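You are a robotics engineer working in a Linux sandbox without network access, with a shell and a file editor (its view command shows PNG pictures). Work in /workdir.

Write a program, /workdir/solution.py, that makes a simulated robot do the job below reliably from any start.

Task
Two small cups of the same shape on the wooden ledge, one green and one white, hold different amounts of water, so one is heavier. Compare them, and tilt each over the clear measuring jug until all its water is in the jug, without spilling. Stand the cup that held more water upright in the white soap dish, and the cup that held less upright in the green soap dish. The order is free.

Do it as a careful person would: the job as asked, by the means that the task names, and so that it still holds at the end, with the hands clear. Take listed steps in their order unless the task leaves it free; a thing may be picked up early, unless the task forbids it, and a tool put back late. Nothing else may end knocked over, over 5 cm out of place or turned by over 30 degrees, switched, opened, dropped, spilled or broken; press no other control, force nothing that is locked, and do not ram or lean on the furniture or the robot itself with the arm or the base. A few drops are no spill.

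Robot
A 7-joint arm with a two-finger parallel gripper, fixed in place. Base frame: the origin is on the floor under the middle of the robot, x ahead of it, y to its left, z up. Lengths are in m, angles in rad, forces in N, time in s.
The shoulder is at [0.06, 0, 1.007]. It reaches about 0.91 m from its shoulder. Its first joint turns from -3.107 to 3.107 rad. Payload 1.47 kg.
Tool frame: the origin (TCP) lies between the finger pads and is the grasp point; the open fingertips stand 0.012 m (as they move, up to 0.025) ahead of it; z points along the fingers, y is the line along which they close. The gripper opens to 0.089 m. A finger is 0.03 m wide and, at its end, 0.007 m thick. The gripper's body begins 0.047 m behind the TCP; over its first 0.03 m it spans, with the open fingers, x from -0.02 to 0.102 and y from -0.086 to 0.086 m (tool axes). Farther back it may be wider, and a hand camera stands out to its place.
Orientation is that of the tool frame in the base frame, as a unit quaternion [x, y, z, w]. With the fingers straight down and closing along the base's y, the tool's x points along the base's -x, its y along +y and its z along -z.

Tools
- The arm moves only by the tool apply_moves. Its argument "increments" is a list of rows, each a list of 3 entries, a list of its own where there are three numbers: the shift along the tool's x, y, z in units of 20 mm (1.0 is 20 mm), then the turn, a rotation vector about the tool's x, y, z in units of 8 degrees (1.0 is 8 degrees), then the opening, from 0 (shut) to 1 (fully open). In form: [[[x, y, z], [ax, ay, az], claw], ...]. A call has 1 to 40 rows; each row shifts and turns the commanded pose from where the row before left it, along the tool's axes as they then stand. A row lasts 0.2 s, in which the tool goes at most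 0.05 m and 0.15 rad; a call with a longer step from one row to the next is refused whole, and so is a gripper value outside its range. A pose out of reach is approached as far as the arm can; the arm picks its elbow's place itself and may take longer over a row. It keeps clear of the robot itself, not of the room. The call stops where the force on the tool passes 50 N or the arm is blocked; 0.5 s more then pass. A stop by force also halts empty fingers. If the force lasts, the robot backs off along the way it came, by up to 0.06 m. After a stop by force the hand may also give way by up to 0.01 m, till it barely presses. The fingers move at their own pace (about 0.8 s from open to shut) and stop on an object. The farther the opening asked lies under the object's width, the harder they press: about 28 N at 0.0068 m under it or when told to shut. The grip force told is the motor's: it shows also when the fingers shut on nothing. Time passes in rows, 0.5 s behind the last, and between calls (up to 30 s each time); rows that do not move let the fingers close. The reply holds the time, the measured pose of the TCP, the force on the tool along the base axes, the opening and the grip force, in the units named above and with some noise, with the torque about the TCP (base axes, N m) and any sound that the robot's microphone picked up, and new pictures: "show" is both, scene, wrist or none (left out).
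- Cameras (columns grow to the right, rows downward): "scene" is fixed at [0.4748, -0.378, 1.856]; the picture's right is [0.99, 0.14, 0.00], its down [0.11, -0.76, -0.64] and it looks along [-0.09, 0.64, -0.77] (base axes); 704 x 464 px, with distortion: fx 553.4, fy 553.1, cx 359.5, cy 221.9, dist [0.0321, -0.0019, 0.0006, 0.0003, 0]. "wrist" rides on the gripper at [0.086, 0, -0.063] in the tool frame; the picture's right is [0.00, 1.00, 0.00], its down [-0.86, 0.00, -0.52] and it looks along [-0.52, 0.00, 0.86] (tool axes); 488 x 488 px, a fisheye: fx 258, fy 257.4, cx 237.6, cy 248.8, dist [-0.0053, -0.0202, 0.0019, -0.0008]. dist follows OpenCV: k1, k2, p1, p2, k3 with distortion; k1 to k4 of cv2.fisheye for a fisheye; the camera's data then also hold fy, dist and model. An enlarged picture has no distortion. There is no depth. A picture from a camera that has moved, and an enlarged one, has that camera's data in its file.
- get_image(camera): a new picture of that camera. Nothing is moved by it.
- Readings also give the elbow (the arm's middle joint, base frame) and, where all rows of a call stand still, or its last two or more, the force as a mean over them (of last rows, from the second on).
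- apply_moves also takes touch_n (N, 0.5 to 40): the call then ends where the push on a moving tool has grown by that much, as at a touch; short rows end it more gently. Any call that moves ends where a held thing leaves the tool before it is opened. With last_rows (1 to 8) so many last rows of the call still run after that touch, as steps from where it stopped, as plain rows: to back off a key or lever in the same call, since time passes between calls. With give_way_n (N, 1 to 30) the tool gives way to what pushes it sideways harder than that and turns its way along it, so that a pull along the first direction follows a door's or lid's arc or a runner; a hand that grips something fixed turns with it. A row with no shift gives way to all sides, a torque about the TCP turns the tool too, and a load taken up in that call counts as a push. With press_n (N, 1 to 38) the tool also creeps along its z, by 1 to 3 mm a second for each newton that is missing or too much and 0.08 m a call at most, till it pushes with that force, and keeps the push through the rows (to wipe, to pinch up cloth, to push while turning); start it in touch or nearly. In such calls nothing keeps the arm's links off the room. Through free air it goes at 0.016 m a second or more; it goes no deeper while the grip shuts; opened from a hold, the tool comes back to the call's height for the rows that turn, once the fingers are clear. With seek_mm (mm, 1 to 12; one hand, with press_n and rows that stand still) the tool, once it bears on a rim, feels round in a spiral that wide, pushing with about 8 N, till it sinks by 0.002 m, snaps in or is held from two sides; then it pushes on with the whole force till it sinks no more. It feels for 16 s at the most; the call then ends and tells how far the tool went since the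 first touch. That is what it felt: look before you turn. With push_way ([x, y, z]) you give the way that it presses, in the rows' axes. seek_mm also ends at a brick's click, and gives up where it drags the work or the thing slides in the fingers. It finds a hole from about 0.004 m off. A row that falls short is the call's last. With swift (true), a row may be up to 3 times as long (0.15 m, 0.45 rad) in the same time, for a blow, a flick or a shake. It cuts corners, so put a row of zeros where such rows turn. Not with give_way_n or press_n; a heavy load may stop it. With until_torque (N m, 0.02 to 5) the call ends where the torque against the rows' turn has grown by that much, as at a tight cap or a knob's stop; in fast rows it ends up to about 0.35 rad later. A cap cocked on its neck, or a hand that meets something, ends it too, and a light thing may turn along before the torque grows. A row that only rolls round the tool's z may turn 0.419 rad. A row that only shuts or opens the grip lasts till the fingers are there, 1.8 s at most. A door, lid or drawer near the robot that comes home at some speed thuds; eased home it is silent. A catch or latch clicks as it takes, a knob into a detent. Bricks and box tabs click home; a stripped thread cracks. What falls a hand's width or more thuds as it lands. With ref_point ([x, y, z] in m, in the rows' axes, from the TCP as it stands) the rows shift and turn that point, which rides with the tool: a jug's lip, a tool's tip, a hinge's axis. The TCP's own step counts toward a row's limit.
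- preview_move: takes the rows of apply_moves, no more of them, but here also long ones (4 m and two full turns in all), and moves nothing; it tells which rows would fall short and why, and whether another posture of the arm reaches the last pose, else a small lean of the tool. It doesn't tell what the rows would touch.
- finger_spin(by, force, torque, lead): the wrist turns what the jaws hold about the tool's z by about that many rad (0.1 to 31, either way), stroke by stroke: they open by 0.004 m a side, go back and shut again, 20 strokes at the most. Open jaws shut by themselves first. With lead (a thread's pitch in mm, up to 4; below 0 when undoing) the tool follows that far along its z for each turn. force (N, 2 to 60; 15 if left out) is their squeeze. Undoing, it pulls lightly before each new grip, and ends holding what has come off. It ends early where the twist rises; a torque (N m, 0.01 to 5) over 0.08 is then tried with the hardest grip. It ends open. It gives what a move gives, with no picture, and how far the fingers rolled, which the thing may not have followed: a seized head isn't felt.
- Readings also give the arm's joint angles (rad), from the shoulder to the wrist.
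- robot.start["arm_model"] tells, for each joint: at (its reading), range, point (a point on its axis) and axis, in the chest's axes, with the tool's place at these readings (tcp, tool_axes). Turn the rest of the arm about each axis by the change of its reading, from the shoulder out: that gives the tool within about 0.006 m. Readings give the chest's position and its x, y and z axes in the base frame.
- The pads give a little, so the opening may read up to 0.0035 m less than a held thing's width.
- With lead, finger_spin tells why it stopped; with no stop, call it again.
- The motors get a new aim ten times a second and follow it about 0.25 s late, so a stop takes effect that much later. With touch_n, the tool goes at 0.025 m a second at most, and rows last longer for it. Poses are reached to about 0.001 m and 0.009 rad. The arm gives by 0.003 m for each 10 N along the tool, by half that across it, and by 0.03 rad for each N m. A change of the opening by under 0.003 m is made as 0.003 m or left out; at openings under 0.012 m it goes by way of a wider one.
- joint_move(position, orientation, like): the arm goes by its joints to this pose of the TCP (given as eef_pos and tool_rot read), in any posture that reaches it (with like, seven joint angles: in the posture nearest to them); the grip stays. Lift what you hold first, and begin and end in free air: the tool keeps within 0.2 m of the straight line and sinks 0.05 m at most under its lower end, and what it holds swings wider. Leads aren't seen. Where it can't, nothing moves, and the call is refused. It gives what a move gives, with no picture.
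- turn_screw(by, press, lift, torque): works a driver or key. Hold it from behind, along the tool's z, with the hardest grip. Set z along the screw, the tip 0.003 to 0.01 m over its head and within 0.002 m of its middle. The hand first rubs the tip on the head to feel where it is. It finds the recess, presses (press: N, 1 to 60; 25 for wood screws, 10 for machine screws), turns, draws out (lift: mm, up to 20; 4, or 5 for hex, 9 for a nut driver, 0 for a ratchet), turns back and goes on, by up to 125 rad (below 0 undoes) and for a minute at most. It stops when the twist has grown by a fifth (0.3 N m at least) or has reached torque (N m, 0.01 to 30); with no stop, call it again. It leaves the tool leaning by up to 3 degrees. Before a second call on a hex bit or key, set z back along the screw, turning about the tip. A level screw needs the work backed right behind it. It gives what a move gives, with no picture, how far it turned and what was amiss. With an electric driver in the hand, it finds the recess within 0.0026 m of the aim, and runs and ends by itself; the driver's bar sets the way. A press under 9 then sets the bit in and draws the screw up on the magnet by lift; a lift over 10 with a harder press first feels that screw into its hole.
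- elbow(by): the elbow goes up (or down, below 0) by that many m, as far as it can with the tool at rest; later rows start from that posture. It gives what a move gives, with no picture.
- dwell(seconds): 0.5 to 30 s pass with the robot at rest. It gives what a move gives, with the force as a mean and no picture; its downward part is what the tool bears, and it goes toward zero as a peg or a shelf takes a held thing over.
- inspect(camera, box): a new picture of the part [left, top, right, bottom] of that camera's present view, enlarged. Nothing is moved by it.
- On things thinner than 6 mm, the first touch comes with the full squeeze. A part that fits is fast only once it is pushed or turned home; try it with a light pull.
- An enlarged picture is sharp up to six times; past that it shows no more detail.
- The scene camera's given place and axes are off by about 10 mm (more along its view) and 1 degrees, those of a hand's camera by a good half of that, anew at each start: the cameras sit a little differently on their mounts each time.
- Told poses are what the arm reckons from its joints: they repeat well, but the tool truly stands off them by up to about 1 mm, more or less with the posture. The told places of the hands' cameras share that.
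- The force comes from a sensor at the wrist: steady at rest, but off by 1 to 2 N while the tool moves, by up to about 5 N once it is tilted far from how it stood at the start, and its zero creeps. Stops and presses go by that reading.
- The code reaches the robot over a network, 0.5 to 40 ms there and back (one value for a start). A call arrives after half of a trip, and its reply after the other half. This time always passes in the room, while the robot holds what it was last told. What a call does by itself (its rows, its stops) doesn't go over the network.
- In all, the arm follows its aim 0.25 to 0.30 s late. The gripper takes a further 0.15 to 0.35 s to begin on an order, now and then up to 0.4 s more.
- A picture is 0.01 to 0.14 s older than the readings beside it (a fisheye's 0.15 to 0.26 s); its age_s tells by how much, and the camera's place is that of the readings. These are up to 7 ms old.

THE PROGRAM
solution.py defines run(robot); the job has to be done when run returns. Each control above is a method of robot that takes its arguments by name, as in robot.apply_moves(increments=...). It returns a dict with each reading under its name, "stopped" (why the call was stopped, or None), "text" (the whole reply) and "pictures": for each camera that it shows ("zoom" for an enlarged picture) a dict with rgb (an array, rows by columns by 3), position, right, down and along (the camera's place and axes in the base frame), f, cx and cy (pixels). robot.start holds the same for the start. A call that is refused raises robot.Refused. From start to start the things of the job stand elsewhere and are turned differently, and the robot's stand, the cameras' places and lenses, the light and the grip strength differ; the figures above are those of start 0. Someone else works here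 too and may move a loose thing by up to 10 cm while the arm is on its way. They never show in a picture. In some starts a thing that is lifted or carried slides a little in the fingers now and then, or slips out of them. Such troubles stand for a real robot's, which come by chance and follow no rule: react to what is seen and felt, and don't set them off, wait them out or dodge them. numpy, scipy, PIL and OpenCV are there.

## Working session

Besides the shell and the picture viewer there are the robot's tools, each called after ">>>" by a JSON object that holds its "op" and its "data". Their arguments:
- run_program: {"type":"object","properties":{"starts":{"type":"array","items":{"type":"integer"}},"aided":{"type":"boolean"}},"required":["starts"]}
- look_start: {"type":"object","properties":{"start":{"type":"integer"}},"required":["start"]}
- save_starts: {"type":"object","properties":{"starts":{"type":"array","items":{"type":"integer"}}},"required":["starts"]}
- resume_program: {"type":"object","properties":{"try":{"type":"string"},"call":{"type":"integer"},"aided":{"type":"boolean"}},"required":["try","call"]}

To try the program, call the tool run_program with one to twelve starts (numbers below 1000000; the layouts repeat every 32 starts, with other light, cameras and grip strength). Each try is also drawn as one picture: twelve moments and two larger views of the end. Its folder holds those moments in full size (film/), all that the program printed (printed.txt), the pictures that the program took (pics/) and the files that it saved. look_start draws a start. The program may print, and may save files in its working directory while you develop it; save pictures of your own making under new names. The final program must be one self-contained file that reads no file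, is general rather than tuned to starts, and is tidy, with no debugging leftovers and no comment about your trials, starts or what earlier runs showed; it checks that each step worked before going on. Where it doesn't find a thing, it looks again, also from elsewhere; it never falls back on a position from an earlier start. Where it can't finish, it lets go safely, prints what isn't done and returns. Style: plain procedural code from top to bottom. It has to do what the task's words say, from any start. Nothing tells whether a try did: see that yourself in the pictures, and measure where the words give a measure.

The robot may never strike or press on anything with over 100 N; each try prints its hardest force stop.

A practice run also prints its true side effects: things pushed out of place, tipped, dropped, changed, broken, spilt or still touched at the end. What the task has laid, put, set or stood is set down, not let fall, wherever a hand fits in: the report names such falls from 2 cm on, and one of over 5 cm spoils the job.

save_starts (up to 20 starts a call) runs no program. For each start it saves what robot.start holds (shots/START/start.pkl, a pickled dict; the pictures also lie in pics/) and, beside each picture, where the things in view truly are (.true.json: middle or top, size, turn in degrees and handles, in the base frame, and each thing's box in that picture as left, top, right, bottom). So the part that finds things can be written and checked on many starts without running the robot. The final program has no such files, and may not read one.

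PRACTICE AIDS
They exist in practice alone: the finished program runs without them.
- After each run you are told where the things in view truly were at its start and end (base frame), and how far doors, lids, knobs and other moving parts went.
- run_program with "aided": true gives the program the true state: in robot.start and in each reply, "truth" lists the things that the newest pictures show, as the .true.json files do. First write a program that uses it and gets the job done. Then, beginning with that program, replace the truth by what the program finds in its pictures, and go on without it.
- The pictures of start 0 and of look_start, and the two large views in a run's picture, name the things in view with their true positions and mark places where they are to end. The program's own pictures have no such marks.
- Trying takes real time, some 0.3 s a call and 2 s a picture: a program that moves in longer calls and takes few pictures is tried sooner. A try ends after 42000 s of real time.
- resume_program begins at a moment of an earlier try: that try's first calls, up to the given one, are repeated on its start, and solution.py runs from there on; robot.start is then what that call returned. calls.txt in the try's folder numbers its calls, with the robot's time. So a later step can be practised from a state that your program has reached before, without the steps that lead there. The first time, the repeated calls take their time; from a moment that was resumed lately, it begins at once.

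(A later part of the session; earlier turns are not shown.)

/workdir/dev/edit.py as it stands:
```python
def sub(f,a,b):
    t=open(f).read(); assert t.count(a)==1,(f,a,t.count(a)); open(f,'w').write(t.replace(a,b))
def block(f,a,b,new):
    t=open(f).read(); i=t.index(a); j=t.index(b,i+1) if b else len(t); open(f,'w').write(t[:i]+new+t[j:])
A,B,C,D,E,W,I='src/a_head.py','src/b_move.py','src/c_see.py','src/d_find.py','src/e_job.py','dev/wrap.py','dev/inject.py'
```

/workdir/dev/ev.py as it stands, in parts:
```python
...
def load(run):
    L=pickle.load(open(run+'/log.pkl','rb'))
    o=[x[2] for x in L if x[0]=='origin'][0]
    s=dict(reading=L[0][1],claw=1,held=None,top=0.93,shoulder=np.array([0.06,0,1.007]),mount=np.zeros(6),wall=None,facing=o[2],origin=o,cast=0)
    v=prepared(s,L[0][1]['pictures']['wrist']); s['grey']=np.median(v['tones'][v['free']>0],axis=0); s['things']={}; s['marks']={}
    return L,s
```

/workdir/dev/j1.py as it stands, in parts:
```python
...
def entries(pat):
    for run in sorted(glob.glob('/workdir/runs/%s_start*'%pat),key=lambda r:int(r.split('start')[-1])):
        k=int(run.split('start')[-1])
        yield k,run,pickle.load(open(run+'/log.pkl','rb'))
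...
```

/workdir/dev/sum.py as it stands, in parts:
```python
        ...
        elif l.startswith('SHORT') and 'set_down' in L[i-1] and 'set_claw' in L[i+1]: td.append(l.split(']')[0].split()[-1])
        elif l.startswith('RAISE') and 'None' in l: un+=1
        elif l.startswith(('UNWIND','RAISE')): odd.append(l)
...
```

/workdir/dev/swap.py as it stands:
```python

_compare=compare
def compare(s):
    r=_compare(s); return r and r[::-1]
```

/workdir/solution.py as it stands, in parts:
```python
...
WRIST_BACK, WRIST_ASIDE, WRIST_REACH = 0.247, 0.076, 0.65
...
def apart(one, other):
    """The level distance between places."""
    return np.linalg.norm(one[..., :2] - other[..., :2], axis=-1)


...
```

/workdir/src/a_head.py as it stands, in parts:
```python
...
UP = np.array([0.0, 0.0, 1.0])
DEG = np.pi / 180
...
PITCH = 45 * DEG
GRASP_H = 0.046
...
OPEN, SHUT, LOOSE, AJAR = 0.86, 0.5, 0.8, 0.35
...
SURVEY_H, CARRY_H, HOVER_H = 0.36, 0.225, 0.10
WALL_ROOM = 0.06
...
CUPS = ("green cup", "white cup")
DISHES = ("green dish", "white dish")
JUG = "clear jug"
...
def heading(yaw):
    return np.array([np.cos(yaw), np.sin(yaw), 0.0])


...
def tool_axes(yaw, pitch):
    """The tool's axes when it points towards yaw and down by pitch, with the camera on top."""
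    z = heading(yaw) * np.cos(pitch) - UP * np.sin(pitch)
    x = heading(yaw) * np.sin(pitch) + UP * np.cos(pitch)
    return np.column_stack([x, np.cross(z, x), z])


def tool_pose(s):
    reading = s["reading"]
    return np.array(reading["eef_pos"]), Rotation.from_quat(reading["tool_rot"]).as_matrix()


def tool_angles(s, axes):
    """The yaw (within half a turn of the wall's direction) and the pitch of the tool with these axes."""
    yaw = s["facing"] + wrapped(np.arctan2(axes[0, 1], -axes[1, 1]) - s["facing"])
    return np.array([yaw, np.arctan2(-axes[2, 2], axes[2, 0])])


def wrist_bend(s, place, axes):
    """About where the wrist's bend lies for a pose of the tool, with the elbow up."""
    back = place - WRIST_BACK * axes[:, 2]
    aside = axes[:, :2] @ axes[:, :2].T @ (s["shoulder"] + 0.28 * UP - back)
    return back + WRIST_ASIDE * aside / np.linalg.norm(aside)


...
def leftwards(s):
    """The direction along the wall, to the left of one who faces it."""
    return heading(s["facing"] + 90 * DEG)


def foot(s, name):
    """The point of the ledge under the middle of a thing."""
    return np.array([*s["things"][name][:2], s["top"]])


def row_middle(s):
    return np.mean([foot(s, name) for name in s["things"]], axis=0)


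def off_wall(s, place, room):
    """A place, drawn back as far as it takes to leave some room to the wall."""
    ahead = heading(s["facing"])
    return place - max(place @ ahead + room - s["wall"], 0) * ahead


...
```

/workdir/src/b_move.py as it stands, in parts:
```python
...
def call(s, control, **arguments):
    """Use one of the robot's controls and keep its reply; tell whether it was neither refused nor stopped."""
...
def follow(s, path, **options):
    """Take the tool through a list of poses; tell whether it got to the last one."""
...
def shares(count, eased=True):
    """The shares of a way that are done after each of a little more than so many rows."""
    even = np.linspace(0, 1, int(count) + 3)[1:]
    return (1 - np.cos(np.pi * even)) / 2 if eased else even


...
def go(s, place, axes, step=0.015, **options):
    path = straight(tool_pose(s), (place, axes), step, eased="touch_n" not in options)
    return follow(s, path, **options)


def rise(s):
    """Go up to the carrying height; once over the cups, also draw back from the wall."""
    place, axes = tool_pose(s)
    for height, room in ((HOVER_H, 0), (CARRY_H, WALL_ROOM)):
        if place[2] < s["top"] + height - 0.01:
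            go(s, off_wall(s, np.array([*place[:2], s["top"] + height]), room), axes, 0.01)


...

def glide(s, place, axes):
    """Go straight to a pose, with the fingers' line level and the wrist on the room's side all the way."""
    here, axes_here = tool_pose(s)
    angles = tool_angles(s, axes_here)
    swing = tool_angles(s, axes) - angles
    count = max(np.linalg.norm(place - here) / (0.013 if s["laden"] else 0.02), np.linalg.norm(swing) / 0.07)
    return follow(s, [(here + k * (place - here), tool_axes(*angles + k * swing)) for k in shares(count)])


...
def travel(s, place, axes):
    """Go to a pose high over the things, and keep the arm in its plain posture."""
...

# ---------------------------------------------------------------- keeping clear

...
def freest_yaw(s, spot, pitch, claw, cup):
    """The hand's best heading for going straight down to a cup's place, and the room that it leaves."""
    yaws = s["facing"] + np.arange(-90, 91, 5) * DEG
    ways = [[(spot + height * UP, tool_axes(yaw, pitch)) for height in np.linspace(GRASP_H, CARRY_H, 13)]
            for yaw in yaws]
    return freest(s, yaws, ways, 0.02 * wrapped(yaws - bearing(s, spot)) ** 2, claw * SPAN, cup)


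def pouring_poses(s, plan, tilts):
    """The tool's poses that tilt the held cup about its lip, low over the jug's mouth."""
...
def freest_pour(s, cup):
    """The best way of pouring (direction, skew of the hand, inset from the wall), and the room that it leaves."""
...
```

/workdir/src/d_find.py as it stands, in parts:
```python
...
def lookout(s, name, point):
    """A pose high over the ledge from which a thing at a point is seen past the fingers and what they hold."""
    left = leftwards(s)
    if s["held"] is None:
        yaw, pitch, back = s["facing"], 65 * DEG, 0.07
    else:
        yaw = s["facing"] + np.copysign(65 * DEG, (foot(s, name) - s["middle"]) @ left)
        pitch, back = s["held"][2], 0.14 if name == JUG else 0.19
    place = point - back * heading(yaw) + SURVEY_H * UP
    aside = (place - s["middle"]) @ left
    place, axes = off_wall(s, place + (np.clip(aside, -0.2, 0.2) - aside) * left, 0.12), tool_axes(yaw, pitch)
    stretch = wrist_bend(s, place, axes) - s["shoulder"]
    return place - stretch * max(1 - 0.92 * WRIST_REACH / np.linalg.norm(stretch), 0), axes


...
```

```bash
cd /workdir && cat > dev/simarm.py <<'E'
import pickle,numpy as np,cv2
from scipy.spatial.transform import Rotation as R
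M=pickle.load(open('/workdir/shots/0/start.pkl','rb'))['arm_model']
AX=np.array(M['axis']); AX/=np.linalg.norm(AX,axis=1,keepdims=True); PT=np.array(M['point'])+[0,0,1.007]; AT=np.array(M['at']); LIM=np.array(M['range'])
TCP=np.array(M['tcp'])+[0,0,1.007]; A0=R.from_matrix(np.array(M['tool_axes']).T).as_matrix()
rod=lambda v:cv2.Rodrigues(np.asarray(v,float))[0]
def fk(q):
    Rm,t=np.eye(3),np.zeros(3); ax=[];pt=[]
    for i in range(7):
        ax.append(Rm@AX[i]); pt.append(Rm@PT[i]+t)
        r=rod(AX[i]*(q[i]-AT[i])); t=t+Rm@(PT[i]-r@PT[i]); Rm=Rm@r
    p=Rm@TCP+t; ax=np.array(ax); pt=np.array(pt)
    return p,Rm@A0,np.vstack([np.cross(ax,p-pt).T,ax.T]),pt,ax
def ik(q,p,A,n=3):
    for _ in range(n):
        p0,A_,J,_,_=fk(q); e=np.r_[p-p0,rod(A@A_.T).ravel()]
        dq=J.T@np.linalg.solve(J@J.T+1e-5*np.eye(6),e)
        bad=((q+dq)<LIM[:,0])|((q+dq)>LIM[:,1])
        if bad.any(): J=J*~bad; dq=J.T@np.linalg.solve(J@J.T+1e-5*np.eye(6),e)
        q=np.clip(q+dq*min(1,0.4/max(abs(dq).max(),1e-9)),*LIM.T)
        if abs(dq).max()<0.01: break
    return q
class Sim:
    Refused=ValueError
    def __init__(s,q): s.q=np.array(q,float); s.tr=[]; s.ne=0; s.nj=0
    def read(s):
        p,A,J,pt,_=fk(s.q); return {'eef_pos':p,'tool_rot':R.from_matrix(A).as_quat(),'joint angles':s.q.copy(),'elbow':pt[3],'stopped':None,'wrist':pt[4]}
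    def apply_moves(s,increments,**k):
        p,A=fk(s.q)[:2]
        for sh,tu,_ in increments:
            p=p+A@np.array(sh)*0.02; A=A@rod(np.array(tu)*np.radians(8)); s.q=ik(s.q,p,A); s.tr.append(s.q)
        return s.read()
    def elbow(s,by):
        p,A=fk(s.q)[:2]; s.ne+=1
        for _ in range(30):
            _,_,J,pt,ax=fk(s.q); n=np.linalg.svd(J)[2][-1]
            g=(np.cross(ax[:3],pt[3]-pt[:3]).T@n[:3])[2]
            if abs(g)<0.01: break
            s.q=ik(np.clip(s.q+0.06*n*np.sign(g),*LIM.T),p,A); s.tr.append(s.q)
        return s.read()
    def joint_move(s,position,orientation,like):
        s.nj+=1; s.q=ik(np.array(like),position,R.from_quat(orientation).as_matrix(),20); return s.read()
E
cat > dev/k10.py <<'E'
import sys,re; sys.path.insert(0,'/workdir/dev')
from j1 import *
from simarm import Sim
L=[(st,s) for st,s,p in pickle.load(open(sys.argv[1]+'/log.pkl','rb')) if st[-1]=='look']
for (st,s),(st2,s2) in list(zip(L,L[1:]))[int(sys.argv[2]):int(sys.argv[3])]:
    r=Sim(s['reading']['joint angles']); t=dict(s2,robot=r,reading=r.read())
    rise(t); travel(t,*tool_pose(s2))
    print(s2['reading']['time'],st2[-2],np.round(s2['reading']['joint angles'],2),r.q.round(2),r.ne)
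E
python3 dev/k10.py runs/023_start66 20 46
```

```text
144.7 check_grip [ 0.98 -0.65  0.22  2.28 -0.65  1.34  1.44] [ 0.97 -0.65  0.23  2.29 -0.64  1.34  1.44] 0
149.4 check_grip [ 0.7  -0.21  0.24  1.94 -0.74  1.56  1.79] [ 0.73 -0.21  0.22  1.94 -0.74  1.56  1.79] 0
156.2 find [ 0.88 -0.4   0.34  1.71 -0.67  1.73  1.4 ] [ 0.86 -0.4   0.35  1.71 -0.67  1.73  1.39] 0
159.5 find [ 0.87 -0.5   0.13  1.83 -0.7   1.58  1.24] [ 0.85 -0.5   0.14  1.83 -0.7   1.58  1.24] 0
163.0 find [ 0.9  -0.52  0.32  1.79 -0.65  1.76  1.38] [ 0.9  -0.52  0.32  1.79 -0.65  1.76  1.38] 0
168.4 check_grip [ 0.7  -0.33  0.23  2.05 -0.72  1.54  1.77] [ 0.74 -0.33  0.2   2.05 -0.72  1.55  1.77] 0
182.4 check_grip [ 0.74 -0.32  0.2   2.04 -0.71  1.55  1.77] [ 0.7  -0.33  0.23  2.05 -0.7   1.54  1.76] 0
197.9 check_grip [ 1.32 -0.23 -1.19  2.2   0.59  0.48 -1.17] [ 1.62 -0.75 -1.41  2.21 -0.53  0.47 -0.37] 0
207.1 find [ 0.25 -0.53  0.33  1.85 -0.44  1.31  0.93] [ 0.28 -0.52  0.31  1.85 -0.46  1.32  0.94] 0
209.5 find [ 0.29 -0.64  0.2   1.95 -0.44  1.3   0.83] [ 0.27 -0.65  0.21  1.95 -0.42  1.29  0.82] 0
214.5 find [ 0.9  -0.52  0.32  1.78 -0.62  1.76  1.36] [ 1.11 -0.49  0.2   1.77 -0.7   1.83  1.43] 1
227.5 check_grip [ 0.76 -0.26 -0.72  2.42 -0.28  0.16  0.08] [ 0.81 -0.28 -0.77  2.42 -0.35  0.17  0.13] 1
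243.3 find [ 1.08 -0.27 -0.94  1.37  0.05  1.59 -0.66] [ 1.11 -0.29 -0.95  1.37  0.03  1.59 -0.65] 0
244.1 stands_in [ 1.08 -0.27 -0.94  1.37  0.05  1.59 -0.66] [ 1.07 -0.27 -0.93  1.37  0.05  1.59 -0.66] 0
248.8 hover_over [ 0.57 -0.41 -0.59  2.08  0.55  1.12 -1.33] [ 0.3  -0.35 -0.38  2.06  0.66  1.18 -1.41] 1
255.3 hover_over [ 0.6  -0.35 -0.66  2.35  0.69  0.88 -1.6 ] [ 0.61 -0.35 -0.66  2.35  0.68  0.88 -1.59] 0
260.5 pick_up [ 0.65 -0.27 -0.71  2.42  0.82  0.8  -1.76] [ 0.66 -0.27 -0.72  2.42  0.81  0.8  -1.76] 0
268.4 check_grip [ 0.55 -0.4  -0.57  2.08  0.56  1.12 -1.34] [ 0.56 -0.41 -0.58  2.08  0.55  1.12 -1.33] 0
275.0 check_grip [ 0.68  0.25 -0.68  1.41  0.76  2.06 -2.2 ] [ 0.71  0.26 -0.73  1.41  0.77  2.08 -2.21] 0
287.5 find [ 1.91  1.46 -2.74  1.64  0.95  1.94  0.12] [ 0.81 -0.37  0.34  1.68 -0.66  1.69  1.36] 1
290.4 find [ 1.92  1.52 -2.87  1.74  0.9   2.01  0.  ] [ 1.98  1.5  -2.83  1.75  0.86  1.97  0.03] 0
298.4 check_grip [ 2.06  1.58 -2.31  2.03  0.74  1.58  0.52] [ 1.69  1.87 -2.61  1.99  1.03  1.92  0.29] 0
312.3 check_grip [ 2.05  1.59 -2.32  2.03  0.75  1.59  0.51] [ 2.81  0.69 -2.22  2.08 -0.22  1.3   1.35] 1
333.3 find [ 1.58  0.76 -2.46  1.58  1.4   2.69 -1.97] [ 3.    0.38 -3.01  1.66  0.86  2.03 -1.63] 0
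336.0 find [ 1.71  0.84 -2.44  1.6   1.58  2.59 -1.74] [ 1.69  0.85 -2.45  1.6   1.6   2.61 -1.74] 0
344.3 find [ 1.92  1.51 -2.87  1.73  0.9   2.03  0.  ] [ 1.66  1.55 -3.05  1.7   1.06  2.23 -0.12] 0
```

```bash
cd /workdir && cat > dev/k11.py <<'E'
# fit the IK model (weights, pull) to logged transitions without elbow calls
import sys,re; sys.path.insert(0,'/workdir/dev')
from j1 import *
import simarm as SA
T=[]
for k,run,L in entries('02[13]'):
    calls=[l.split() for l in open(run+'/calls.txt') if l[0].isdigit()]
    L=[(st,s) for st,s,p in L if st[-1]=='look']
    for (st,s),(st2,s2) in zip(L,L[1:]):
        c=[c[3] for c in calls if s['reading']['time']+.05<float(c[1])<=s2['reading']['time']+.05 and c[3]!='inspect']
        if st2[-2]=='find' and s['wall'] and set(c)=={'apply_moves'} and np.abs(np.subtract(s['reading']['joint angles'],s2['reading']['joint angles'])).max()>0.7 and (s['held'] is None)==(s2['held'] is None): T.append((s,s2))
pickle.dump(T,open('/workdir/dev/trans.pkl','wb')); print(len(T))
E
python3 dev/k11.py
cat > dev/k12.py <<'E'
import sys,re; sys.path.insert(0,'/workdir/dev')
from j1 import *
import simarm as SA
T=pickle.load(open('/workdir/dev/trans.pkl','rb'))
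E=[]
for s,s2 in T:
    r=SA.Sim(s['reading']['joint angles']); t=dict(s2,robot=r,reading=r.read()); q0=r.q.copy()
    rise(t); glide(t,*tool_pose(s2)); e=np.abs(r.q-s2['reading']['joint angles']).max(); E.append(e)
    if e>0.15: print('%.2f'%e,q0.round(2),np.round(s2['reading']['joint angles'],2),r.q.round(2))
print(np.percentile(E,[50,75,90]))
E
python3 dev/k12.py
```

```text
83
3.52 [ 0.56  0.12 -0.49  1.55  0.67  1.98 -2.19] [ 1.92  1.5  -2.83  1.71  0.92  2.    0.04] [-0.46 -1.09  0.69  1.79  0.27  1.55  0.58]
0.46 [-2.38  0.83  2.51  1.93 -0.31  1.13 -0.23] [-2.83 -0.69  2.42  0.39 -0.43  2.17  1.34] [-2.94 -0.67  2.88  0.35 -0.77  2.23  1.4 ]
3.54 [ 0.68  0.25 -0.68  1.41  0.76  2.06 -2.2 ] [ 1.91  1.46 -2.74  1.64  0.95  1.94  0.12] [-0.37 -0.88  0.8   1.73  0.09  1.47  0.77]
0.26 [ 1.71  0.84 -2.44  1.6   1.58  2.59 -1.74] [ 1.92  1.51 -2.87  1.73  0.9   2.03  0.  ] [ 1.66  1.55 -3.05  1.7   1.06  2.23 -0.12]
0.77 [ 1.92  1.51 -2.87  1.73  0.9   2.03  0.  ] [ 1.58  0.93 -2.48  1.6   1.72  2.72 -1.72] [ 2.36  0.52 -2.5   1.63  1.15  2.13 -1.63]
0.25 [ 1.58  0.93 -2.48  1.6   1.72  2.72 -1.72] [ 1.91  1.51 -2.87  1.73  0.9   2.03  0.  ] [ 1.66  1.55 -3.05  1.7   1.06  2.23 -0.12]
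0.77 [ 1.91  1.51 -2.87  1.73  0.9   2.03  0.  ] [ 1.57  0.93 -2.48  1.61  1.73  2.72 -1.72] [ 2.34  0.52 -2.49  1.63  1.16  2.13 -1.64]
0.25 [ 1.57  0.93 -2.48  1.61  1.73  2.72 -1.72] [ 1.91  1.51 -2.88  1.73  0.91  2.03 -0.  ] [ 1.66  1.55 -3.05  1.7   1.06  2.23 -0.13]
0.71 [ 2.13  2.05 -2.33  2.1   1.05  1.85  0.6 ] [ 1.7   1.17 -2.86  1.64  1.28  2.5  -1.03] [ 2.41  0.93 -2.69  1.71  0.85  1.95 -0.74]
[0.018 0.036 0.219]
```

```bash
cd /workdir && cat > dev/k13.py <<'E'
import sys,pickle,glob; sys.path.insert(0,'/workdir/dev')
for f in sorted(glob.glob('/workdir/%s/[a-e]_*.py'%sys.argv[1])): exec(open(f).read())
import simarm as SA
np.set_printoptions(precision=2,suppress=True,linewidth=200)
LAY=pickle.load(open('/workdir/dev/layouts.pkl','rb')); HELD=int(sys.argv[2])
def swivel(q):
    pt=SA.fk(q)[3]; w=pt[4]-pt[0]; w/=np.linalg.norm(w); e=pt[3]-pt[0]; a=np.cross(w,e); b=np.cross(w,UP)
    return np.degrees(np.arccos(np.clip(a@b/np.linalg.norm(a)/np.linalg.norm(b),-1,1))),pt[3][2]
res=[]
for l in LAY:
  for rep in range(2):
    rng=np.random.default_rng(l['k']*10+rep)
    r=SA.Sim([l['facing'],-0.2,0,1.3,0,1.7,0])
    s=dict(l,top=0.93,things={k:v.copy() for k,v in l['things'].items()},shoulder=np.array([.06,0,1.007]),tall=[],held=None,laden=False,claw=1,robot=r,reading=r.read())
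    s['middle']=row_middle(s)
    s['tall']=[(*(foot(s,'green dish')+0.125*leftwards(s)+d*heading(s['facing']))[:2],0.028,0.36,0) for d in np.arange(-.1,.1,.02)]
    if rep: s['things'][JUG]+=rng.uniform(-.04,.04)*leftwards(s)
    ok=travel(s,*lookout(s,JUG,foot(s,JUG)))
    def down(n,cup,h):
        rise(s); ax=tool_axes(freest_yaw(s,foot(s,n),PITCH,OPEN,cup)[0],PITCH)
        return travel(s,off_wall(s,foot(s,n)+CARRY_H*UP,WALL_ROOM),ax)&go(s,foot(s,n)+h*UP,ax,0.03)
    ok&=down(CUPS[0],CUPS[0],HOVER_H)
    for cup,dish in zip(CUPS[::-1],DISHES):
        ok&=down(cup,cup,GRASP_H); s['held']=np.array([.005,-.005,PITCH]); rise(s)
        for i in range(1+HELD):
            if i: ok&=travel(s,*lookout(s,JUG,foot(s,JUG)))
            P=pouring_poses(s,freest_pour(s,cup)[0],np.linspace(0,108,19)*DEG); ok&=travel(s,*P[0])
        ok&=follow(s,P+P[::-1]); ok&=down(dish,cup,0.1)
        if HELD:
            rise(s); ok&=travel(s,*lookout(s,dish,foot(s,dish))); ok&=travel(s,*lookout(s,JUG,foot(s,JUG))); ok&=down(dish,cup,0.1)
        s['held']=None; s['things'][cup][:2]=s['things'][dish][:2]; rise(s); ok&=travel(s,*lookout(s,cup,foot(s,cup)))
    S=np.array([swivel(q) for q in r.tr[::3]]); Q=np.array(r.tr)
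    res.append((S[:,0].max(),S[:,1].min(),np.abs(Q[:,2]).max(),Q[:,1].max(),r.ne,r.nj,len(Q)*.2,ok))
res=np.array(res); print(sys.argv[1:],'swivel, elbow z, |j3|, j2, elbows, unwinds, time, ok')
for p in(0,50,90,100): print(p,np.percentile(res,p,axis=0))
print('wound',np.sum(res[:,2]>1.57),'fail',np.sum(res[:,-1]==0),'of',len(res))
E
(python3 dev/k13.py src 0 > /tmp/a0 &  python3 dev/k13.py src 1 > /tmp/a1; wait); cat /tmp/a0 /tmp/a1
```

```text
['src', '0'] swivel, elbow z, |j3|, j2, elbows, unwinds, time, ok
0 [12.37  1.06  0.69  0.19  0.    0.   70.    1.  ]
50 [48.76  1.23  1.57  0.49  1.    0.   79.    1.  ]
90 [81.54  1.26  2.54  1.13  3.    0.1  89.9   1.  ]
100 [110.25   1.27   2.93   1.49   5.     2.    99.2    1.  ]
wound 20 fail 0 of 40
['src', '1'] swivel, elbow z, |j3|, j2, elbows, unwinds, time, ok
0 [ 31.31   0.99   0.92   0.27   0.     0.   111.8    1.  ]
50 [ 75.91   1.19   1.81   0.75   3.     0.   138.5    1.  ]
90 [117.96   1.23   3.05   1.4    7.1    1.   162.1    1.  ]
100 [143.95   1.25   3.05   1.78  11.     2.   193.     1.  ]
wound 29 fail 0 of 40
```

```bash
cd /workdir && python3 - <<'E'
exec(open('dev/edit.py').read())
sub('dev/k13.py','res=[]\n','''res=[]; PH={}
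import traceback
_f=follow
def follow(s,path,**o):
    r=s['robot']; n=len(r.tr); q0=r.q.copy(); y0=tool_angles(s,tool_pose(s)[1])[0]; ok=_f(s,path,**o); who=traceback.extract_stack()[-2].name
    m=max(swivel(q)[0] for q in r.tr[n::2]); PH.setdefault(who,[]).append(m)
    if m>75 and len(sys.argv)>3: print(s['k'],who,'%.0f->%.0f'%(swivel(q0)[0],m),'yaw %.0f %.0f'%((y0-s['facing'])/DEG,(tool_angles(s,tool_pose(s)[1])[0]-s['facing'])/DEG),q0,r.q)
    return ok
''')
open('dev/k13.py','a').write("print({k:np.percentile(v,[50,90,99,100]).round() for k,v in PH.items()})\n")
E
python3 dev/k13.py src 0 v
```

```text
2 glide 9->89 yaw 15 -55 [ 0.23 -0.4  -0.29  2.12  0.65  1.1  -1.32] [-0.28 -1.32  0.79  2.3   0.46  1.22  0.5 ]
2 glide 18->86 yaw -0 15 [ 1.64 -0.44 -0.33  1.63 -0.35  1.54  0.47] [ 1.56 -1.24 -0.95  2.11 -0.7   1.13 -0.32]
2 glide 9->91 yaw 10 -65 [ 0.21 -0.44 -0.25  2.17  0.64  1.02 -1.24] [-0.37 -1.32  0.84  2.21  0.41  1.32  0.65]
2 glide 16->81 yaw -0 10 [ 1.59 -0.43 -0.3   1.63 -0.33  1.53  0.45] [ 1.49 -1.19 -0.94  2.16 -0.69  1.06 -0.26]
3 glide 21->110 yaw 40 -90 [ 2.09 -0.31 -1.81  1.61  0.47  1.22 -1.37] [ 1.92  1.49 -2.21  1.76  0.78  1.59  0.67]
7 <module> 33->89 yaw 90 90 [ 1.02  0.48 -1.24  1.34  1.01  2.23 -2.29] [ 1.    0.45 -1.19  1.34  0.98  2.2  -2.28]
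14 <module> 27->81 yaw -90 -90 [-0.1   0.39  1.34  1.52 -1.1   1.86  1.93] [-0.1   0.38  1.33  1.52 -1.09  1.85  1.92]
14 <module> 25->75 yaw -90 -90 [-0.01  0.37  1.27  1.5  -1.07  1.86  1.94] [-0.01  0.36  1.25  1.5  -1.06  1.85  1.94]
14 glide 25->75 yaw -90 -20 [ 0.02  0.36  1.24  1.45 -1.07  1.89  1.91] [-1.05  1.04  1.89  1.69 -1.28  1.04  0.4 ]
18 glide 11->81 yaw -90 35 [-0.76 -0.15  1.72  1.65 -0.63  1.62  1.76] [-0.42  1.2   2.3   2.24 -1.29  1.22  0.69]
18 glide 5->78 yaw -90 -35 [-0.99 -0.07  2.02  1.64 -0.7   1.67  1.81] [-1.25  1.11  2.13  2.01 -1.46  1.27  0.82]
['src', '0', 'v'] swivel, elbow z, |j3|, j2, elbows, unwinds, time, ok
0 [12.37  1.06  0.69  0.19  0.    0.   70.    1.  ]
50 [48.76  1.23  1.57  0.49  1.    0.   79.    1.  ]
90 [81.54  1.26  2.54  1.13  3.    0.1  89.9   1.  ]
100 [110.25   1.27   2.93   1.49   5.     2.    99.2    1.  ]
wound 20 fail 0 of 40
{'glide': array([ 16.,  40.,  81., 110.]), 'go': array([ 9., 23., 56., 67.]), '<module>': array([20., 57., 83., 89.])}
```

```bash
cd /workdir && rm -rf srcx && cp -r src srcx && python3 - <<'E'
exec(open('dev/edit.py').read())
A,B,C,D,E=[x.replace('src','srcx') for x in (A,B,C,D,E)]
block(B,'def glide(','# ---------------------------------------------------------------- keeping clear','''def level_way(s, place, axes, parts):
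    """Poses on the straight way to a pose, with the fingers' line level and the wrist on the room's side."""
    here, axes_here = tool_pose(s)
    angles = tool_angles(s, axes_here)
    swing = tool_angles(s, axes) - angles
    return [(here + k * (place - here), tool_axes(*angles + k * swing)) for k in parts]


def raise_elbow(s, leeway):
    """Raise the elbow if it has swung aside, about the line from shoulder to wrist, by more than an angle."""
    for _ in range(3):
        line = wrist_bend(s, *tool_pose(s)) - s["shoulder"]
        now, upright = np.cross(line, [s["reading"]["elbow"] - s["shoulder"], UP])
        if now @ upright < np.cos(leeway) * np.linalg.norm(now) * np.linalg.norm(upright):
            call(s, s["robot"].elbow, by=0.2)


def glide(s, place, axes):
    """Go straight to a pose with the fingers' line level, in legs after each of which the elbow is raised."""
    here, axes_here = tool_pose(s)
    angles = tool_angles(s, axes_here)
    shift, swing = place - here, tool_angles(s, axes) - angles
    count = max(np.linalg.norm(shift) / (0.013 if s["laden"] else 0.02), np.linalg.norm(swing) / 0.07)
    legs = 1 + int((np.linalg.norm(shift[:2]) + 0.18 * abs(swing[0])) / LEG)
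    for leg in range(legs):
        parts = (leg + shares(count / legs)) / legs
        arrived = follow(s, [(here + k * shift, tool_axes(*angles + k * swing)) for k in parts])
        if s["reading"]["stopped"]:
            return False
        raise_elbow(s, LEE)
    return arrived


def wound(s):
    """Whether the first and the third joint are turned far against each other."""
    return abs(s["reading"]["joint angles"][2]) > WND


def unwind(s):
    """Undo a wound shoulder. That is done with the upper arm upright, as it then hardly moves the hand."""
    if glide(s, s["shoulder"] + 0.41 * heading(s["facing"]) + 0.5 * UP, tool_axes(s["facing"], PITCH)):
        raise_elbow(s, 5 * DEG)
        if abs(s["reading"]["joint angles"][1]) < 0.15:
            call(s, s["robot"].joint_move, position=s["reading"]["eef_pos"], orientation=s["reading"]["tool_rot"],
                 like=[float(s["facing"]), 0.0, 0.0, 0.6, 0.0, 1.76, 0.0])


def travel(s, place, axes):
    """Go to a pose high over the things, and keep the arm in its plain posture."""
    for _ in range(2):
        if wound(s) and s["held"] is None:
            unwind(s)
        if glide(s, place, axes):
            return True
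        if s["reading"]["stopped"]:
            break
    return False

import os
LEG,LEE,WND=eval(os.environ['P'])
''')
E
r(){ P=$1 python3 dev/k13.py srcx $2 | tail -4 | sed "s/^/$1 $2: /"; }
for P in "0.2,25*DEG,1.3" "0.15,15*DEG,1.3" ; do (r $P 0 > /tmp/a0 & r $P 1 > /tmp/a1; wait); cat /tmp/a0 /tmp/a1; done
```

```text
0.2,25*DEG,1.3 0: 90 [47.6   1.26  1.55  0.67  3.1   0.   89.88  1.  ]
0.2,25*DEG,1.3 0: 100 [ 72.04   1.28   2.81   1.07   7.     1.   101.6    1.  ]
0.2,25*DEG,1.3 0: wound 4 fail 0 of 40
0.2,25*DEG,1.3 0: {'glide': array([12., 24., 40., 56.]), 'go': array([ 9., 21., 24., 25.]), '<module>': array([12., 29., 67., 72.])}
0.2,25*DEG,1.3 1: 90 [ 65.97   1.26   1.49   0.71   9.1    0.   170.94   1.  ]
0.2,25*DEG,1.3 1: 100 [ 83.57   1.27   3.05   1.06  30.     1.   287.6    1.  ]
0.2,25*DEG,1.3 1: wound 4 fail 0 of 40
0.2,25*DEG,1.3 1: {'glide': array([13., 29., 54., 84.]), 'go': array([ 9., 20., 24., 28.]), '<module>': array([ 9., 32., 65., 70.])}
0.15,15*DEG,1.3 0: 90 [37.38  1.26  1.02  0.56  7.1   0.   93.04  1.  ]
0.15,15*DEG,1.3 0: 100 [46.9   1.28  1.24  0.82  9.    0.   98.2   1.  ]
0.15,15*DEG,1.3 0: wound 0 fail 0 of 40
0.15,15*DEG,1.3 0: {'glide': array([10., 19., 32., 45.]), 'go': array([ 8., 13., 15., 17.]), '<module>': array([ 8., 21., 43., 47.])}
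0.15,15*DEG,1.3 1: 90 [ 53.05   1.27   1.25   0.55  20.     0.   172.76   1.  ]
0.15,15*DEG,1.3 1: 100 [ 66.38   1.27   1.59   0.84  28.     0.   191.2    1.  ]
0.15,15*DEG,1.3 1: wound 2 fail 0 of 40
0.15,15*DEG,1.3 1: {'glide': array([11., 22., 45., 68.]), 'go': array([ 8., 13., 15., 17.]), '<module>': array([ 8., 16., 42., 48.])}
```

```bash
cd /workdir && cat > dev/k14.py <<'E'
import sys,re,glob,numpy as np; sys.path.insert(0,'/workdir/dev')
import simarm as SA
def swivel(q):
    pt=SA.fk(q)[3]; w=pt[4]-pt[0]; w/=np.linalg.norm(w); e=pt[3]-pt[0]; a=np.cross(w,e); b=np.cross(w,[0,0,1])
    return np.degrees(np.arccos(np.clip(a@b/np.linalg.norm(a)/np.linalg.norm(b),-1,1)))
for f in sorted(glob.glob('/workdir/runs/%s_start*/out.txt'%sys.argv[1])):
    o=[]
    for l in open(f):
        if 'RAISE' in l:
            a,b=[np.array(eval(x)) for x in re.findall(r'\[[^\]]*\]',l)[:2]]
            o.append('%.0f>%.0f(%.1f)%s'%(swivel(a),swivel(b),b[2],'L'*('laden' in l)))
    print(f.split('/')[-2][9:],*o)
E
python3 dev/k14.py '02[23]'
```

```text
64 33>9(0.3) 39>12(-0.3) 35>9(0.2)
65 34>12(0.6) 31>6(-0.2) 37>17(1.2)L
67 36>14(0.9)
70
72 31>25(-0.4) 67>13(-0.4) 33>10(-0.3)
74 43>17(0.3) 52>15(-0.7)
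75 27>11(0.3) 49>12(-1.2)
76 41>22(-0.3)
77 37>18(0.5)
78
79
83 38>9(0.1) 37>19(0.9) 34>14(-0.4) 36>16(1.1)L 36>27(0.4)
108 31>22(-0.3) 41>11(0.2)L 50>9(-0.4) 83>21(0.6) 26>10(-0.4)
110 26>12(0.7) 40>22(1.1)L
112 36>16(1.0) 41>26(0.8)L
47 48>6(-1.0)
66 47>8(0.1) 48>12(0.2) 48>18(-1.0) 49>20(0.3) 36>17(-0.6) 46>18(-0.6) 132>114(-2.3)L 141>141(-2.7) 144>144(-2.7) 143>143(-2.7) 144>144(-2.7) 106>95(-2.2) 57>57(-2.4) 110>54(-1.9) 20>20(-1.6) 81>23(-0.9)
69 67>10(-0.2)L
```

```bash
cd /workdir && cat > dev/k15.py <<'E'
import sys,re,glob,numpy as np; sys.path.insert(0,'/workdir/dev')
import simarm as SA
G=[]
for f in sorted(glob.glob('/workdir/runs/02[123]_start*/out.txt')):
    for l in open(f):
        if 'RAISE' in l:
            a,b=[np.array(eval(x)) for x in re.findall(r'\[[^\]]*\]',l)[:2]]
            _,_,J,pt,ax=SA.fk(b); n=np.linalg.svd(J)[2][-1]
            G.append(abs((np.cross(ax[:3],pt[3]-pt[:3]).T@n[:3])[2]))
print(np.sort(G).round(3))
E
python3 dev/k15.py
```

```text
[0.002 0.002 0.004 0.004 0.004 0.005 0.006 0.006 0.006 0.007 0.008 0.008
 0.008 0.009 0.009 0.01  0.01  0.01  0.012 0.013 0.013 0.013 0.014 0.014
 0.014 0.015 0.015 0.015 0.016 0.016 0.016 0.017 0.017 0.017 0.017 0.018
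 0.018 0.018 0.018 0.018 0.019 0.019 0.019 0.02  0.02  0.021 0.021 0.021
 0.021 0.021 0.022 0.022 0.023 0.023 0.023 0.023 0.024 0.027 0.066 0.069
 0.07  0.07  0.077 0.086 0.124 0.125]
```

```bash
cd /workdir && sed -i 's/if abs(g)<0.01: break/if abs(g)<0.019: break/' dev/simarm.py && python3 - <<'E'
exec(open('dev/edit.py').read())
A,B,C,D,E=[x.replace('src','srcx') for x in (A,B,C,D,E)]
block(B,'def level_way(','def glide(','''def raise_elbow(s, leeway):
    """Raise the elbow if it has swung aside, about the line from shoulder to wrist, by more than an angle."""
    line = wrist_bend(s, *tool_pose(s)) - s["shoulder"]
    now, upright = np.cross(line, [s["reading"]["elbow"] - s["shoulder"], UP])
    if now @ upright < np.cos(leeway) * np.linalg.norm(now) * np.linalg.norm(upright):
        call(s, s["robot"].elbow, by=0.2)


''')
sub(D,'''        yaw = s["facing"] + np.copysign(65 * DEG, (foot(s, name) - s["middle"]) @ left)
        pitch, back = s["held"][2], 0.14 if name == JUG else 0.19
''','''        way, back = (tool_pose(s)[1][:, 0], 0.14) if name == JUG else (foot(s, name) - s["middle"], 0.19)
        yaw, pitch = s["facing"] + np.copysign(65 * DEG, way @ left), s["held"][2]
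''')
E
r(){ P=$1 python3 dev/k13.py $3 $2 | tail -4 | sed "s/^/$1 $2: /"; }
(r 0 0 src > /tmp/a0 & r 0 1 src > /tmp/a1; wait); cat /tmp/a0 /tmp/a1
for P in "0.2,20*DEG,1.3" "0.15,15*DEG,1.3"  "0.15,20*DEG,1.3"; do (r $P 0 srcx > /tmp/a0 & r $P 1 srcx > /tmp/a1; wait); cat /tmp/a0 /tmp/a1; done
```

```text
0 0: 90 [80.74  1.26  2.54  1.13  3.    0.1  84.72  1.  ]
0 0: 100 [110.25   1.27   2.93   1.49   4.     1.    89.6    1.  ]
0 0: wound 19 fail 0 of 40
0 0: {'glide': array([ 17.,  34.,  80., 110.]), 'go': array([12., 23., 42., 54.]), '<module>': array([22., 52., 83., 89.])}
0 1: 90 [111.83   1.24   3.05   1.51   6.     1.   155.56   1.  ]
0 1: 100 [143.95   1.26   3.05   1.79  13.     2.   197.8    1.  ]
0 1: wound 29 fail 0 of 40
0 1: {'glide': array([ 23.,  62., 123., 144.]), 'go': array([ 11.,  29.,  61., 135.]), '<module>': array([ 22.,  71., 137., 137.])}
0.2,20*DEG,1.3 0: 90 [48.48  1.26  1.34  0.61  6.    0.   89.62  1.  ]
0.2,20*DEG,1.3 0: 100 [98.37  1.27  2.71  0.92  7.    1.   94.    1.  ]
0.2,20*DEG,1.3 0: wound 2 fail 1 of 40
0.2,20*DEG,1.3 0: {'glide': array([13., 23., 37., 98.]), 'go': array([11., 18., 23., 98.]), '<module>': array([15., 27., 66., 95.])}
0.2,20*DEG,1.3 1: 90 [ 49.12   1.26   2.52   0.66  13.1    1.   135.8    1.  ]
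0.2,20*DEG,1.3 1: 100 [ 55.15   1.26   2.95   0.91  18.     1.   162.     1.  ]
0.2,20*DEG,1.3 1: wound 6 fail 0 of 40
0.2,20*DEG,1.3 1: {'glide': array([15., 26., 41., 54.]), 'go': array([ 9., 17., 22., 24.]), '<module>': array([12., 21., 55., 58.])}
0.15,15*DEG,1.3 0: 90 [47.2   1.26  1.32  0.6  11.    0.   88.86  1.  ]
0.15,15*DEG,1.3 0: 100 [54.26  1.27  2.72  0.9  13.    1.   95.2   1.  ]
0.15,15*DEG,1.3 0: wound 1 fail 0 of 40
0.15,15*DEG,1.3 0: {'glide': array([13., 22., 35., 53.]), 'go': array([12., 17., 22., 24.]), '<module>': array([14., 25., 55., 56.])}
0.15,15*DEG,1.3 1: 90 [ 49.47   1.26   1.5    0.66  23.1    0.   138.02   1.  ]
0.15,15*DEG,1.3 1: 100 [ 54.93   1.26   2.96   0.9   26.     1.   170.8    1.  ]
0.15,15*DEG,1.3 1: wound 4 fail 0 of 40
0.15,15*DEG,1.3 1: {'glide': array([14., 24., 40., 53.]), 'go': array([ 9., 17., 22., 24.]), '<module>': array([11., 22., 55., 55.])}
0.15,20*DEG,1.3 0: 90 [50.57  1.26  1.33  0.6   6.    0.   91.38  1.  ]
0.15,20*DEG,1.3 0: 100 [98.54  1.27  2.72  0.95  8.    1.   95.4   1.  ]
0.15,20*DEG,1.3 0: wound 2 fail 0 of 40
0.15,20*DEG,1.3 0: {'glide': array([13., 22., 36., 99.]), 'go': array([11., 19., 23., 99.]), '<module>': array([15., 27., 68., 96.])}
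0.15,20*DEG,1.3 1: 90 [ 50.01   1.26   1.5    0.66  13.1    0.   134.6    1.  ]
0.15,20*DEG,1.3 1: 100 [ 57.09   1.26   2.96   0.92  20.     1.   170.4    1.  ]
0.15,20*DEG,1.3 1: wound 4 fail 0 of 40
0.15,20*DEG,1.3 1: {'glide': array([14., 24., 40., 57.]), 'go': array([ 9., 18., 22., 24.]), '<module>': array([12., 21., 57., 57.])}
```

```bash
cd /workdir && sed -i 's/if m>75 and len(sys.argv)>3/if (m>60 or abs(r.q[2])>1.5>abs(q0[2]) or abs(q0[2])>1.5) and len(sys.argv)>3/' dev/k13.py; (P="0.15,15*DEG,1.3" python3 dev/k13.py srcx 0 v > /tmp/a0 & P="0.15,15*DEG,1.3" python3 dev/k13.py srcx 1 v > /tmp/a1; wait); head -20 /tmp/a0; echo; awk '!c[$1]++ || c[$1]<4' /tmp/a1 | head -20
```

```text
8 go 8->24 yaw 0 0 [-1.6   0.13  1.37  2.07 -1.06  0.56  1.3 ] [-2.07  0.38  2.1   1.93 -1.05  0.99  1.17]
8 glide 24->24 yaw 0 -30 [-2.07  0.38  2.1   1.93 -1.05  0.99  1.17] [-2.13  0.17  2.15  1.82 -0.94  1.3   1.53]
8 glide 11->10 yaw -30 -60 [-2.13  0.17  2.15  1.82 -0.94  1.3   1.53] [-2.22 -0.15  2.05  1.62 -0.65  1.54  1.71]
8 glide 10->29 yaw -60 -90 [-2.22 -0.15  2.05  1.62 -0.65  1.54  1.71] [-2.49 -0.46  2.02  1.37 -0.34  1.81  1.83]
8 <module> 21->26 yaw -90 -90 [-2.62 -0.38  2.24  1.36 -0.44  1.85  1.9 ] [-2.66 -0.36  2.29  1.36 -0.46  1.86  1.92]
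8 go 19->20 yaw -90 -90 [-2.66 -0.36  2.29  1.36 -0.46  1.86  1.92] [-2.67 -0.38  2.29  1.3  -0.46  1.89  1.89]
8 glide 20->19 yaw -90 -62 [-2.67 -0.38  2.29  1.3  -0.46  1.89  1.89] [-2.47 -0.11  2.38  1.58 -0.69  1.65  1.78]
8 glide 5->5 yaw -62 -34 [-2.47 -0.11  2.38  1.58 -0.69  1.65  1.78] [-2.38  0.12  2.46  1.8  -0.87  1.4   1.6 ]
8 glide 6->13 yaw -34 -6 [-2.38  0.12  2.46  1.8  -0.87  1.4   1.6 ] [-2.33  0.27  2.45  1.96 -0.94  1.09  1.32]
8 glide 13->19 yaw -6 22 [-2.33  0.27  2.45  1.96 -0.94  1.09  1.32] [-2.21  0.34  2.29  2.02 -0.85  0.75  0.88]
8 glide 17->23 yaw 22 50 [-2.29  0.31  2.35  2.03 -0.8   0.72  0.85] [-1.9   0.36  1.97  1.97 -0.46  0.55  0.16]
8 go 17->16 yaw 50 50 [-2.05  0.27  2.07  1.99 -0.28  0.51  0.04] [-1.72  0.14  1.67  2.24 -0.07  0.14 -0.13]
8 go 9->16 yaw 50 50 [-1.72  0.14  1.67  2.24 -0.07  0.14 -0.13] [-2.06  0.26  2.09  1.99 -0.26  0.51  0.03]
8 glide 16->28 yaw 50 37 [-2.06  0.26  2.09  1.99 -0.26  0.51  0.03] [-2.39  0.49  2.43  1.93 -0.52  0.83  0.31]
8 glide 19->26 yaw 37 25 [-2.62  0.41  2.59  1.94 -0.35  0.78  0.19] [-2.75  0.5   2.68  1.74 -0.44  1.09  0.29]
8 glide 25->30 yaw 25 12 [-2.8   0.49  2.71  1.74 -0.41  1.09  0.27] [-2.88  0.43  2.71  1.39 -0.44  1.39  0.27]
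8 glide 30->30 yaw 12 0 [-2.88  0.43  2.71  1.39 -0.44  1.39  0.27] [-3.03 -0.04  2.14  0.56  0.1   1.78 -0.03]
['srcx', '0', 'v'] swivel, elbow z, |j3|, j2, elbows, unwinds, time, ok
0 [12.8   1.19  0.71  0.16  0.    0.   76.6   1.  ]
50 [28.78  1.25  1.04  0.44  7.    0.   84.    1.  ]

8 go 8->24 yaw 0 0 [-1.6   0.13  1.37  2.07 -1.06  0.56  1.3 ] [-2.07  0.38  2.1   1.93 -1.05  0.99  1.17]
8 glide 24->24 yaw 0 -30 [-2.07  0.38  2.1   1.93 -1.05  0.99  1.17] [-2.13  0.17  2.15  1.82 -0.94  1.3   1.53]
8 glide 11->10 yaw -30 -60 [-2.13  0.17  2.15  1.82 -0.94  1.3   1.53] [-2.22 -0.15  2.05  1.62 -0.65  1.54  1.71]
9 go 13->13 yaw -15 -15 [ 1.27 -0.2  -1.1   1.93  0.19  0.58 -0.53] [ 1.77 -0.14 -1.6   2.16  0.54  0.28 -0.88]
9 go 9->12 yaw -15 -15 [ 1.77 -0.14 -1.6   2.16  0.54  0.28 -0.88] [ 1.24 -0.19 -1.07  1.93  0.22  0.58 -0.55]
9 go 12->12 yaw -15 -15 [ 1.24 -0.19 -1.07  1.93  0.22  0.58 -0.55] [ 1.82 -0.09 -1.66  2.15  0.67  0.31 -0.97]
16 glide 17->23 yaw -21 -10 [ 1.48 -0.26 -1.09  1.89 -0.26  0.59  0.04] [ 2.21 -0.38 -1.89  1.65 -0.08  0.63 -0.4 ]
16 go 17->20 yaw -10 -10 [ 2.32 -0.29 -2.05  1.65  0.1   0.63 -0.51] [ 2.37 -0.4  -2.11  1.91  0.06  0.31 -0.57]
16 go 21->21 yaw -10 -10 [ 2.37 -0.4  -2.11  1.91  0.06  0.31 -0.57] [ 2.32 -0.29 -2.05  1.65  0.1   0.63 -0.51]
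['srcx', '1', 'v'] swivel, elbow z, |j3|, j2, elbows, unwinds, time, ok
0 [ 26.29   1.18   0.94   0.23   4.     0.   116.2    1.  ]
50 [ 36.12   1.25   1.26   0.44  17.5    0.   127.4    1.  ]
90 [ 49.47   1.26   1.5    0.66  23.1    0.   138.02   1.  ]
100 [ 54.93   1.26   2.96   0.9   26.     1.   170.8    1.  ]
wound 4 fail 0 of 40
{'glide': array([14., 24., 40., 53.]), 'go': array([ 9., 17., 22., 24.]), '<module>': array([11., 22., 55., 55.])}
```

```bash
cd /workdir && cp srcx/d_find.py src/d_find.py && python3 - <<'E'
exec(open('dev/edit.py').read())
block(B,'def glide(','# ---------------------------------------------------------------- keeping clear','''def raise_elbow(s, leeway):
    """Raise the elbow if it has swung aside, about the line from shoulder to wrist, by more than an angle."""
    line = wrist_bend(s, *tool_pose(s)) - s["shoulder"]
    now, upright = np.cross(line, [s["reading"]["elbow"] - s["shoulder"], UP])
    if now @ upright < np.cos(leeway) * np.linalg.norm(now) * np.linalg.norm(upright):
        call(s, s["robot"].elbow, by=0.2)


def glide(s, place, axes):
    """Go straight to a pose with the fingers' line level, in short legs after which the elbow is kept up."""
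    here, axes_here = tool_pose(s)
    angles = tool_angles(s, axes_here)
    shift, swing = place - here, tool_angles(s, axes) - angles
    count = max(np.linalg.norm(shift) / (0.013 if s["laden"] else 0.02), np.linalg.norm(swing) / 0.07)
    legs = 1 + int((apart(place, here) + WRIST_BACK * np.cos(PITCH) * abs(swing[0])) / 0.15)
    for leg in range(legs):
        parts = (leg + shares(count / legs)) / legs
        arrived = follow(s, [(here + k * shift, tool_axes(*angles + k * swing)) for k in parts])
        if s["reading"]["stopped"]:
            return False
        raise_elbow(s, 15 * DEG)
    return arrived


def unwind(s):
    """Turn the first and the third joint back, with the upper arm upright, as that hardly moves the hand."""
    if glide(s, s["shoulder"] + 0.41 * heading(s["facing"]) + 0.5 * UP, tool_axes(s["facing"], PITCH)):
        raise_elbow(s, 5 * DEG)
        if abs(s["reading"]["joint angles"][1]) < 0.15:
            call(s, s["robot"].joint_move, position=s["reading"]["eef_pos"], orientation=s["reading"]["tool_rot"],
                 like=[float(s["facing"]), 0.0, 0.0, 0.6, 0.0, 1.76, 0.0])


def travel(s, place, axes):
    """Go to a pose high over the things; with an empty hand, first undo a wound-up shoulder."""
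    for _ in range(2):
        if s["held"] is None and abs(s["reading"]["joint angles"][2]) > 1.3:
            unwind(s)
        if glide(s, place, axes):
            return True
        if s["reading"]["stopped"]:
            break
    return False


''')
sub('dev/sum.py',"elif l.startswith('RAISE') and 'None' in l: un+=1","elif l.startswith('RAISE') and 'None' in l: un+=1")
E
cat src/*.py dev/wrap.py dev/inject.py dev/swap.py > solution.py; python3 dev/k13.py src 1 | tail -4
```

```text
90 [ 49.47   1.26   1.5    0.66  23.     0.   137.66   1.  ]
100 [ 54.93   1.26   2.96   0.9   26.     1.   170.8    1.  ]
wound 4 fail 0 of 40
{'glide': array([14., 24., 40., 53.]), 'go': array([ 9., 17., 22., 24.]), '<module>': array([11., 22., 55., 55.])}
```

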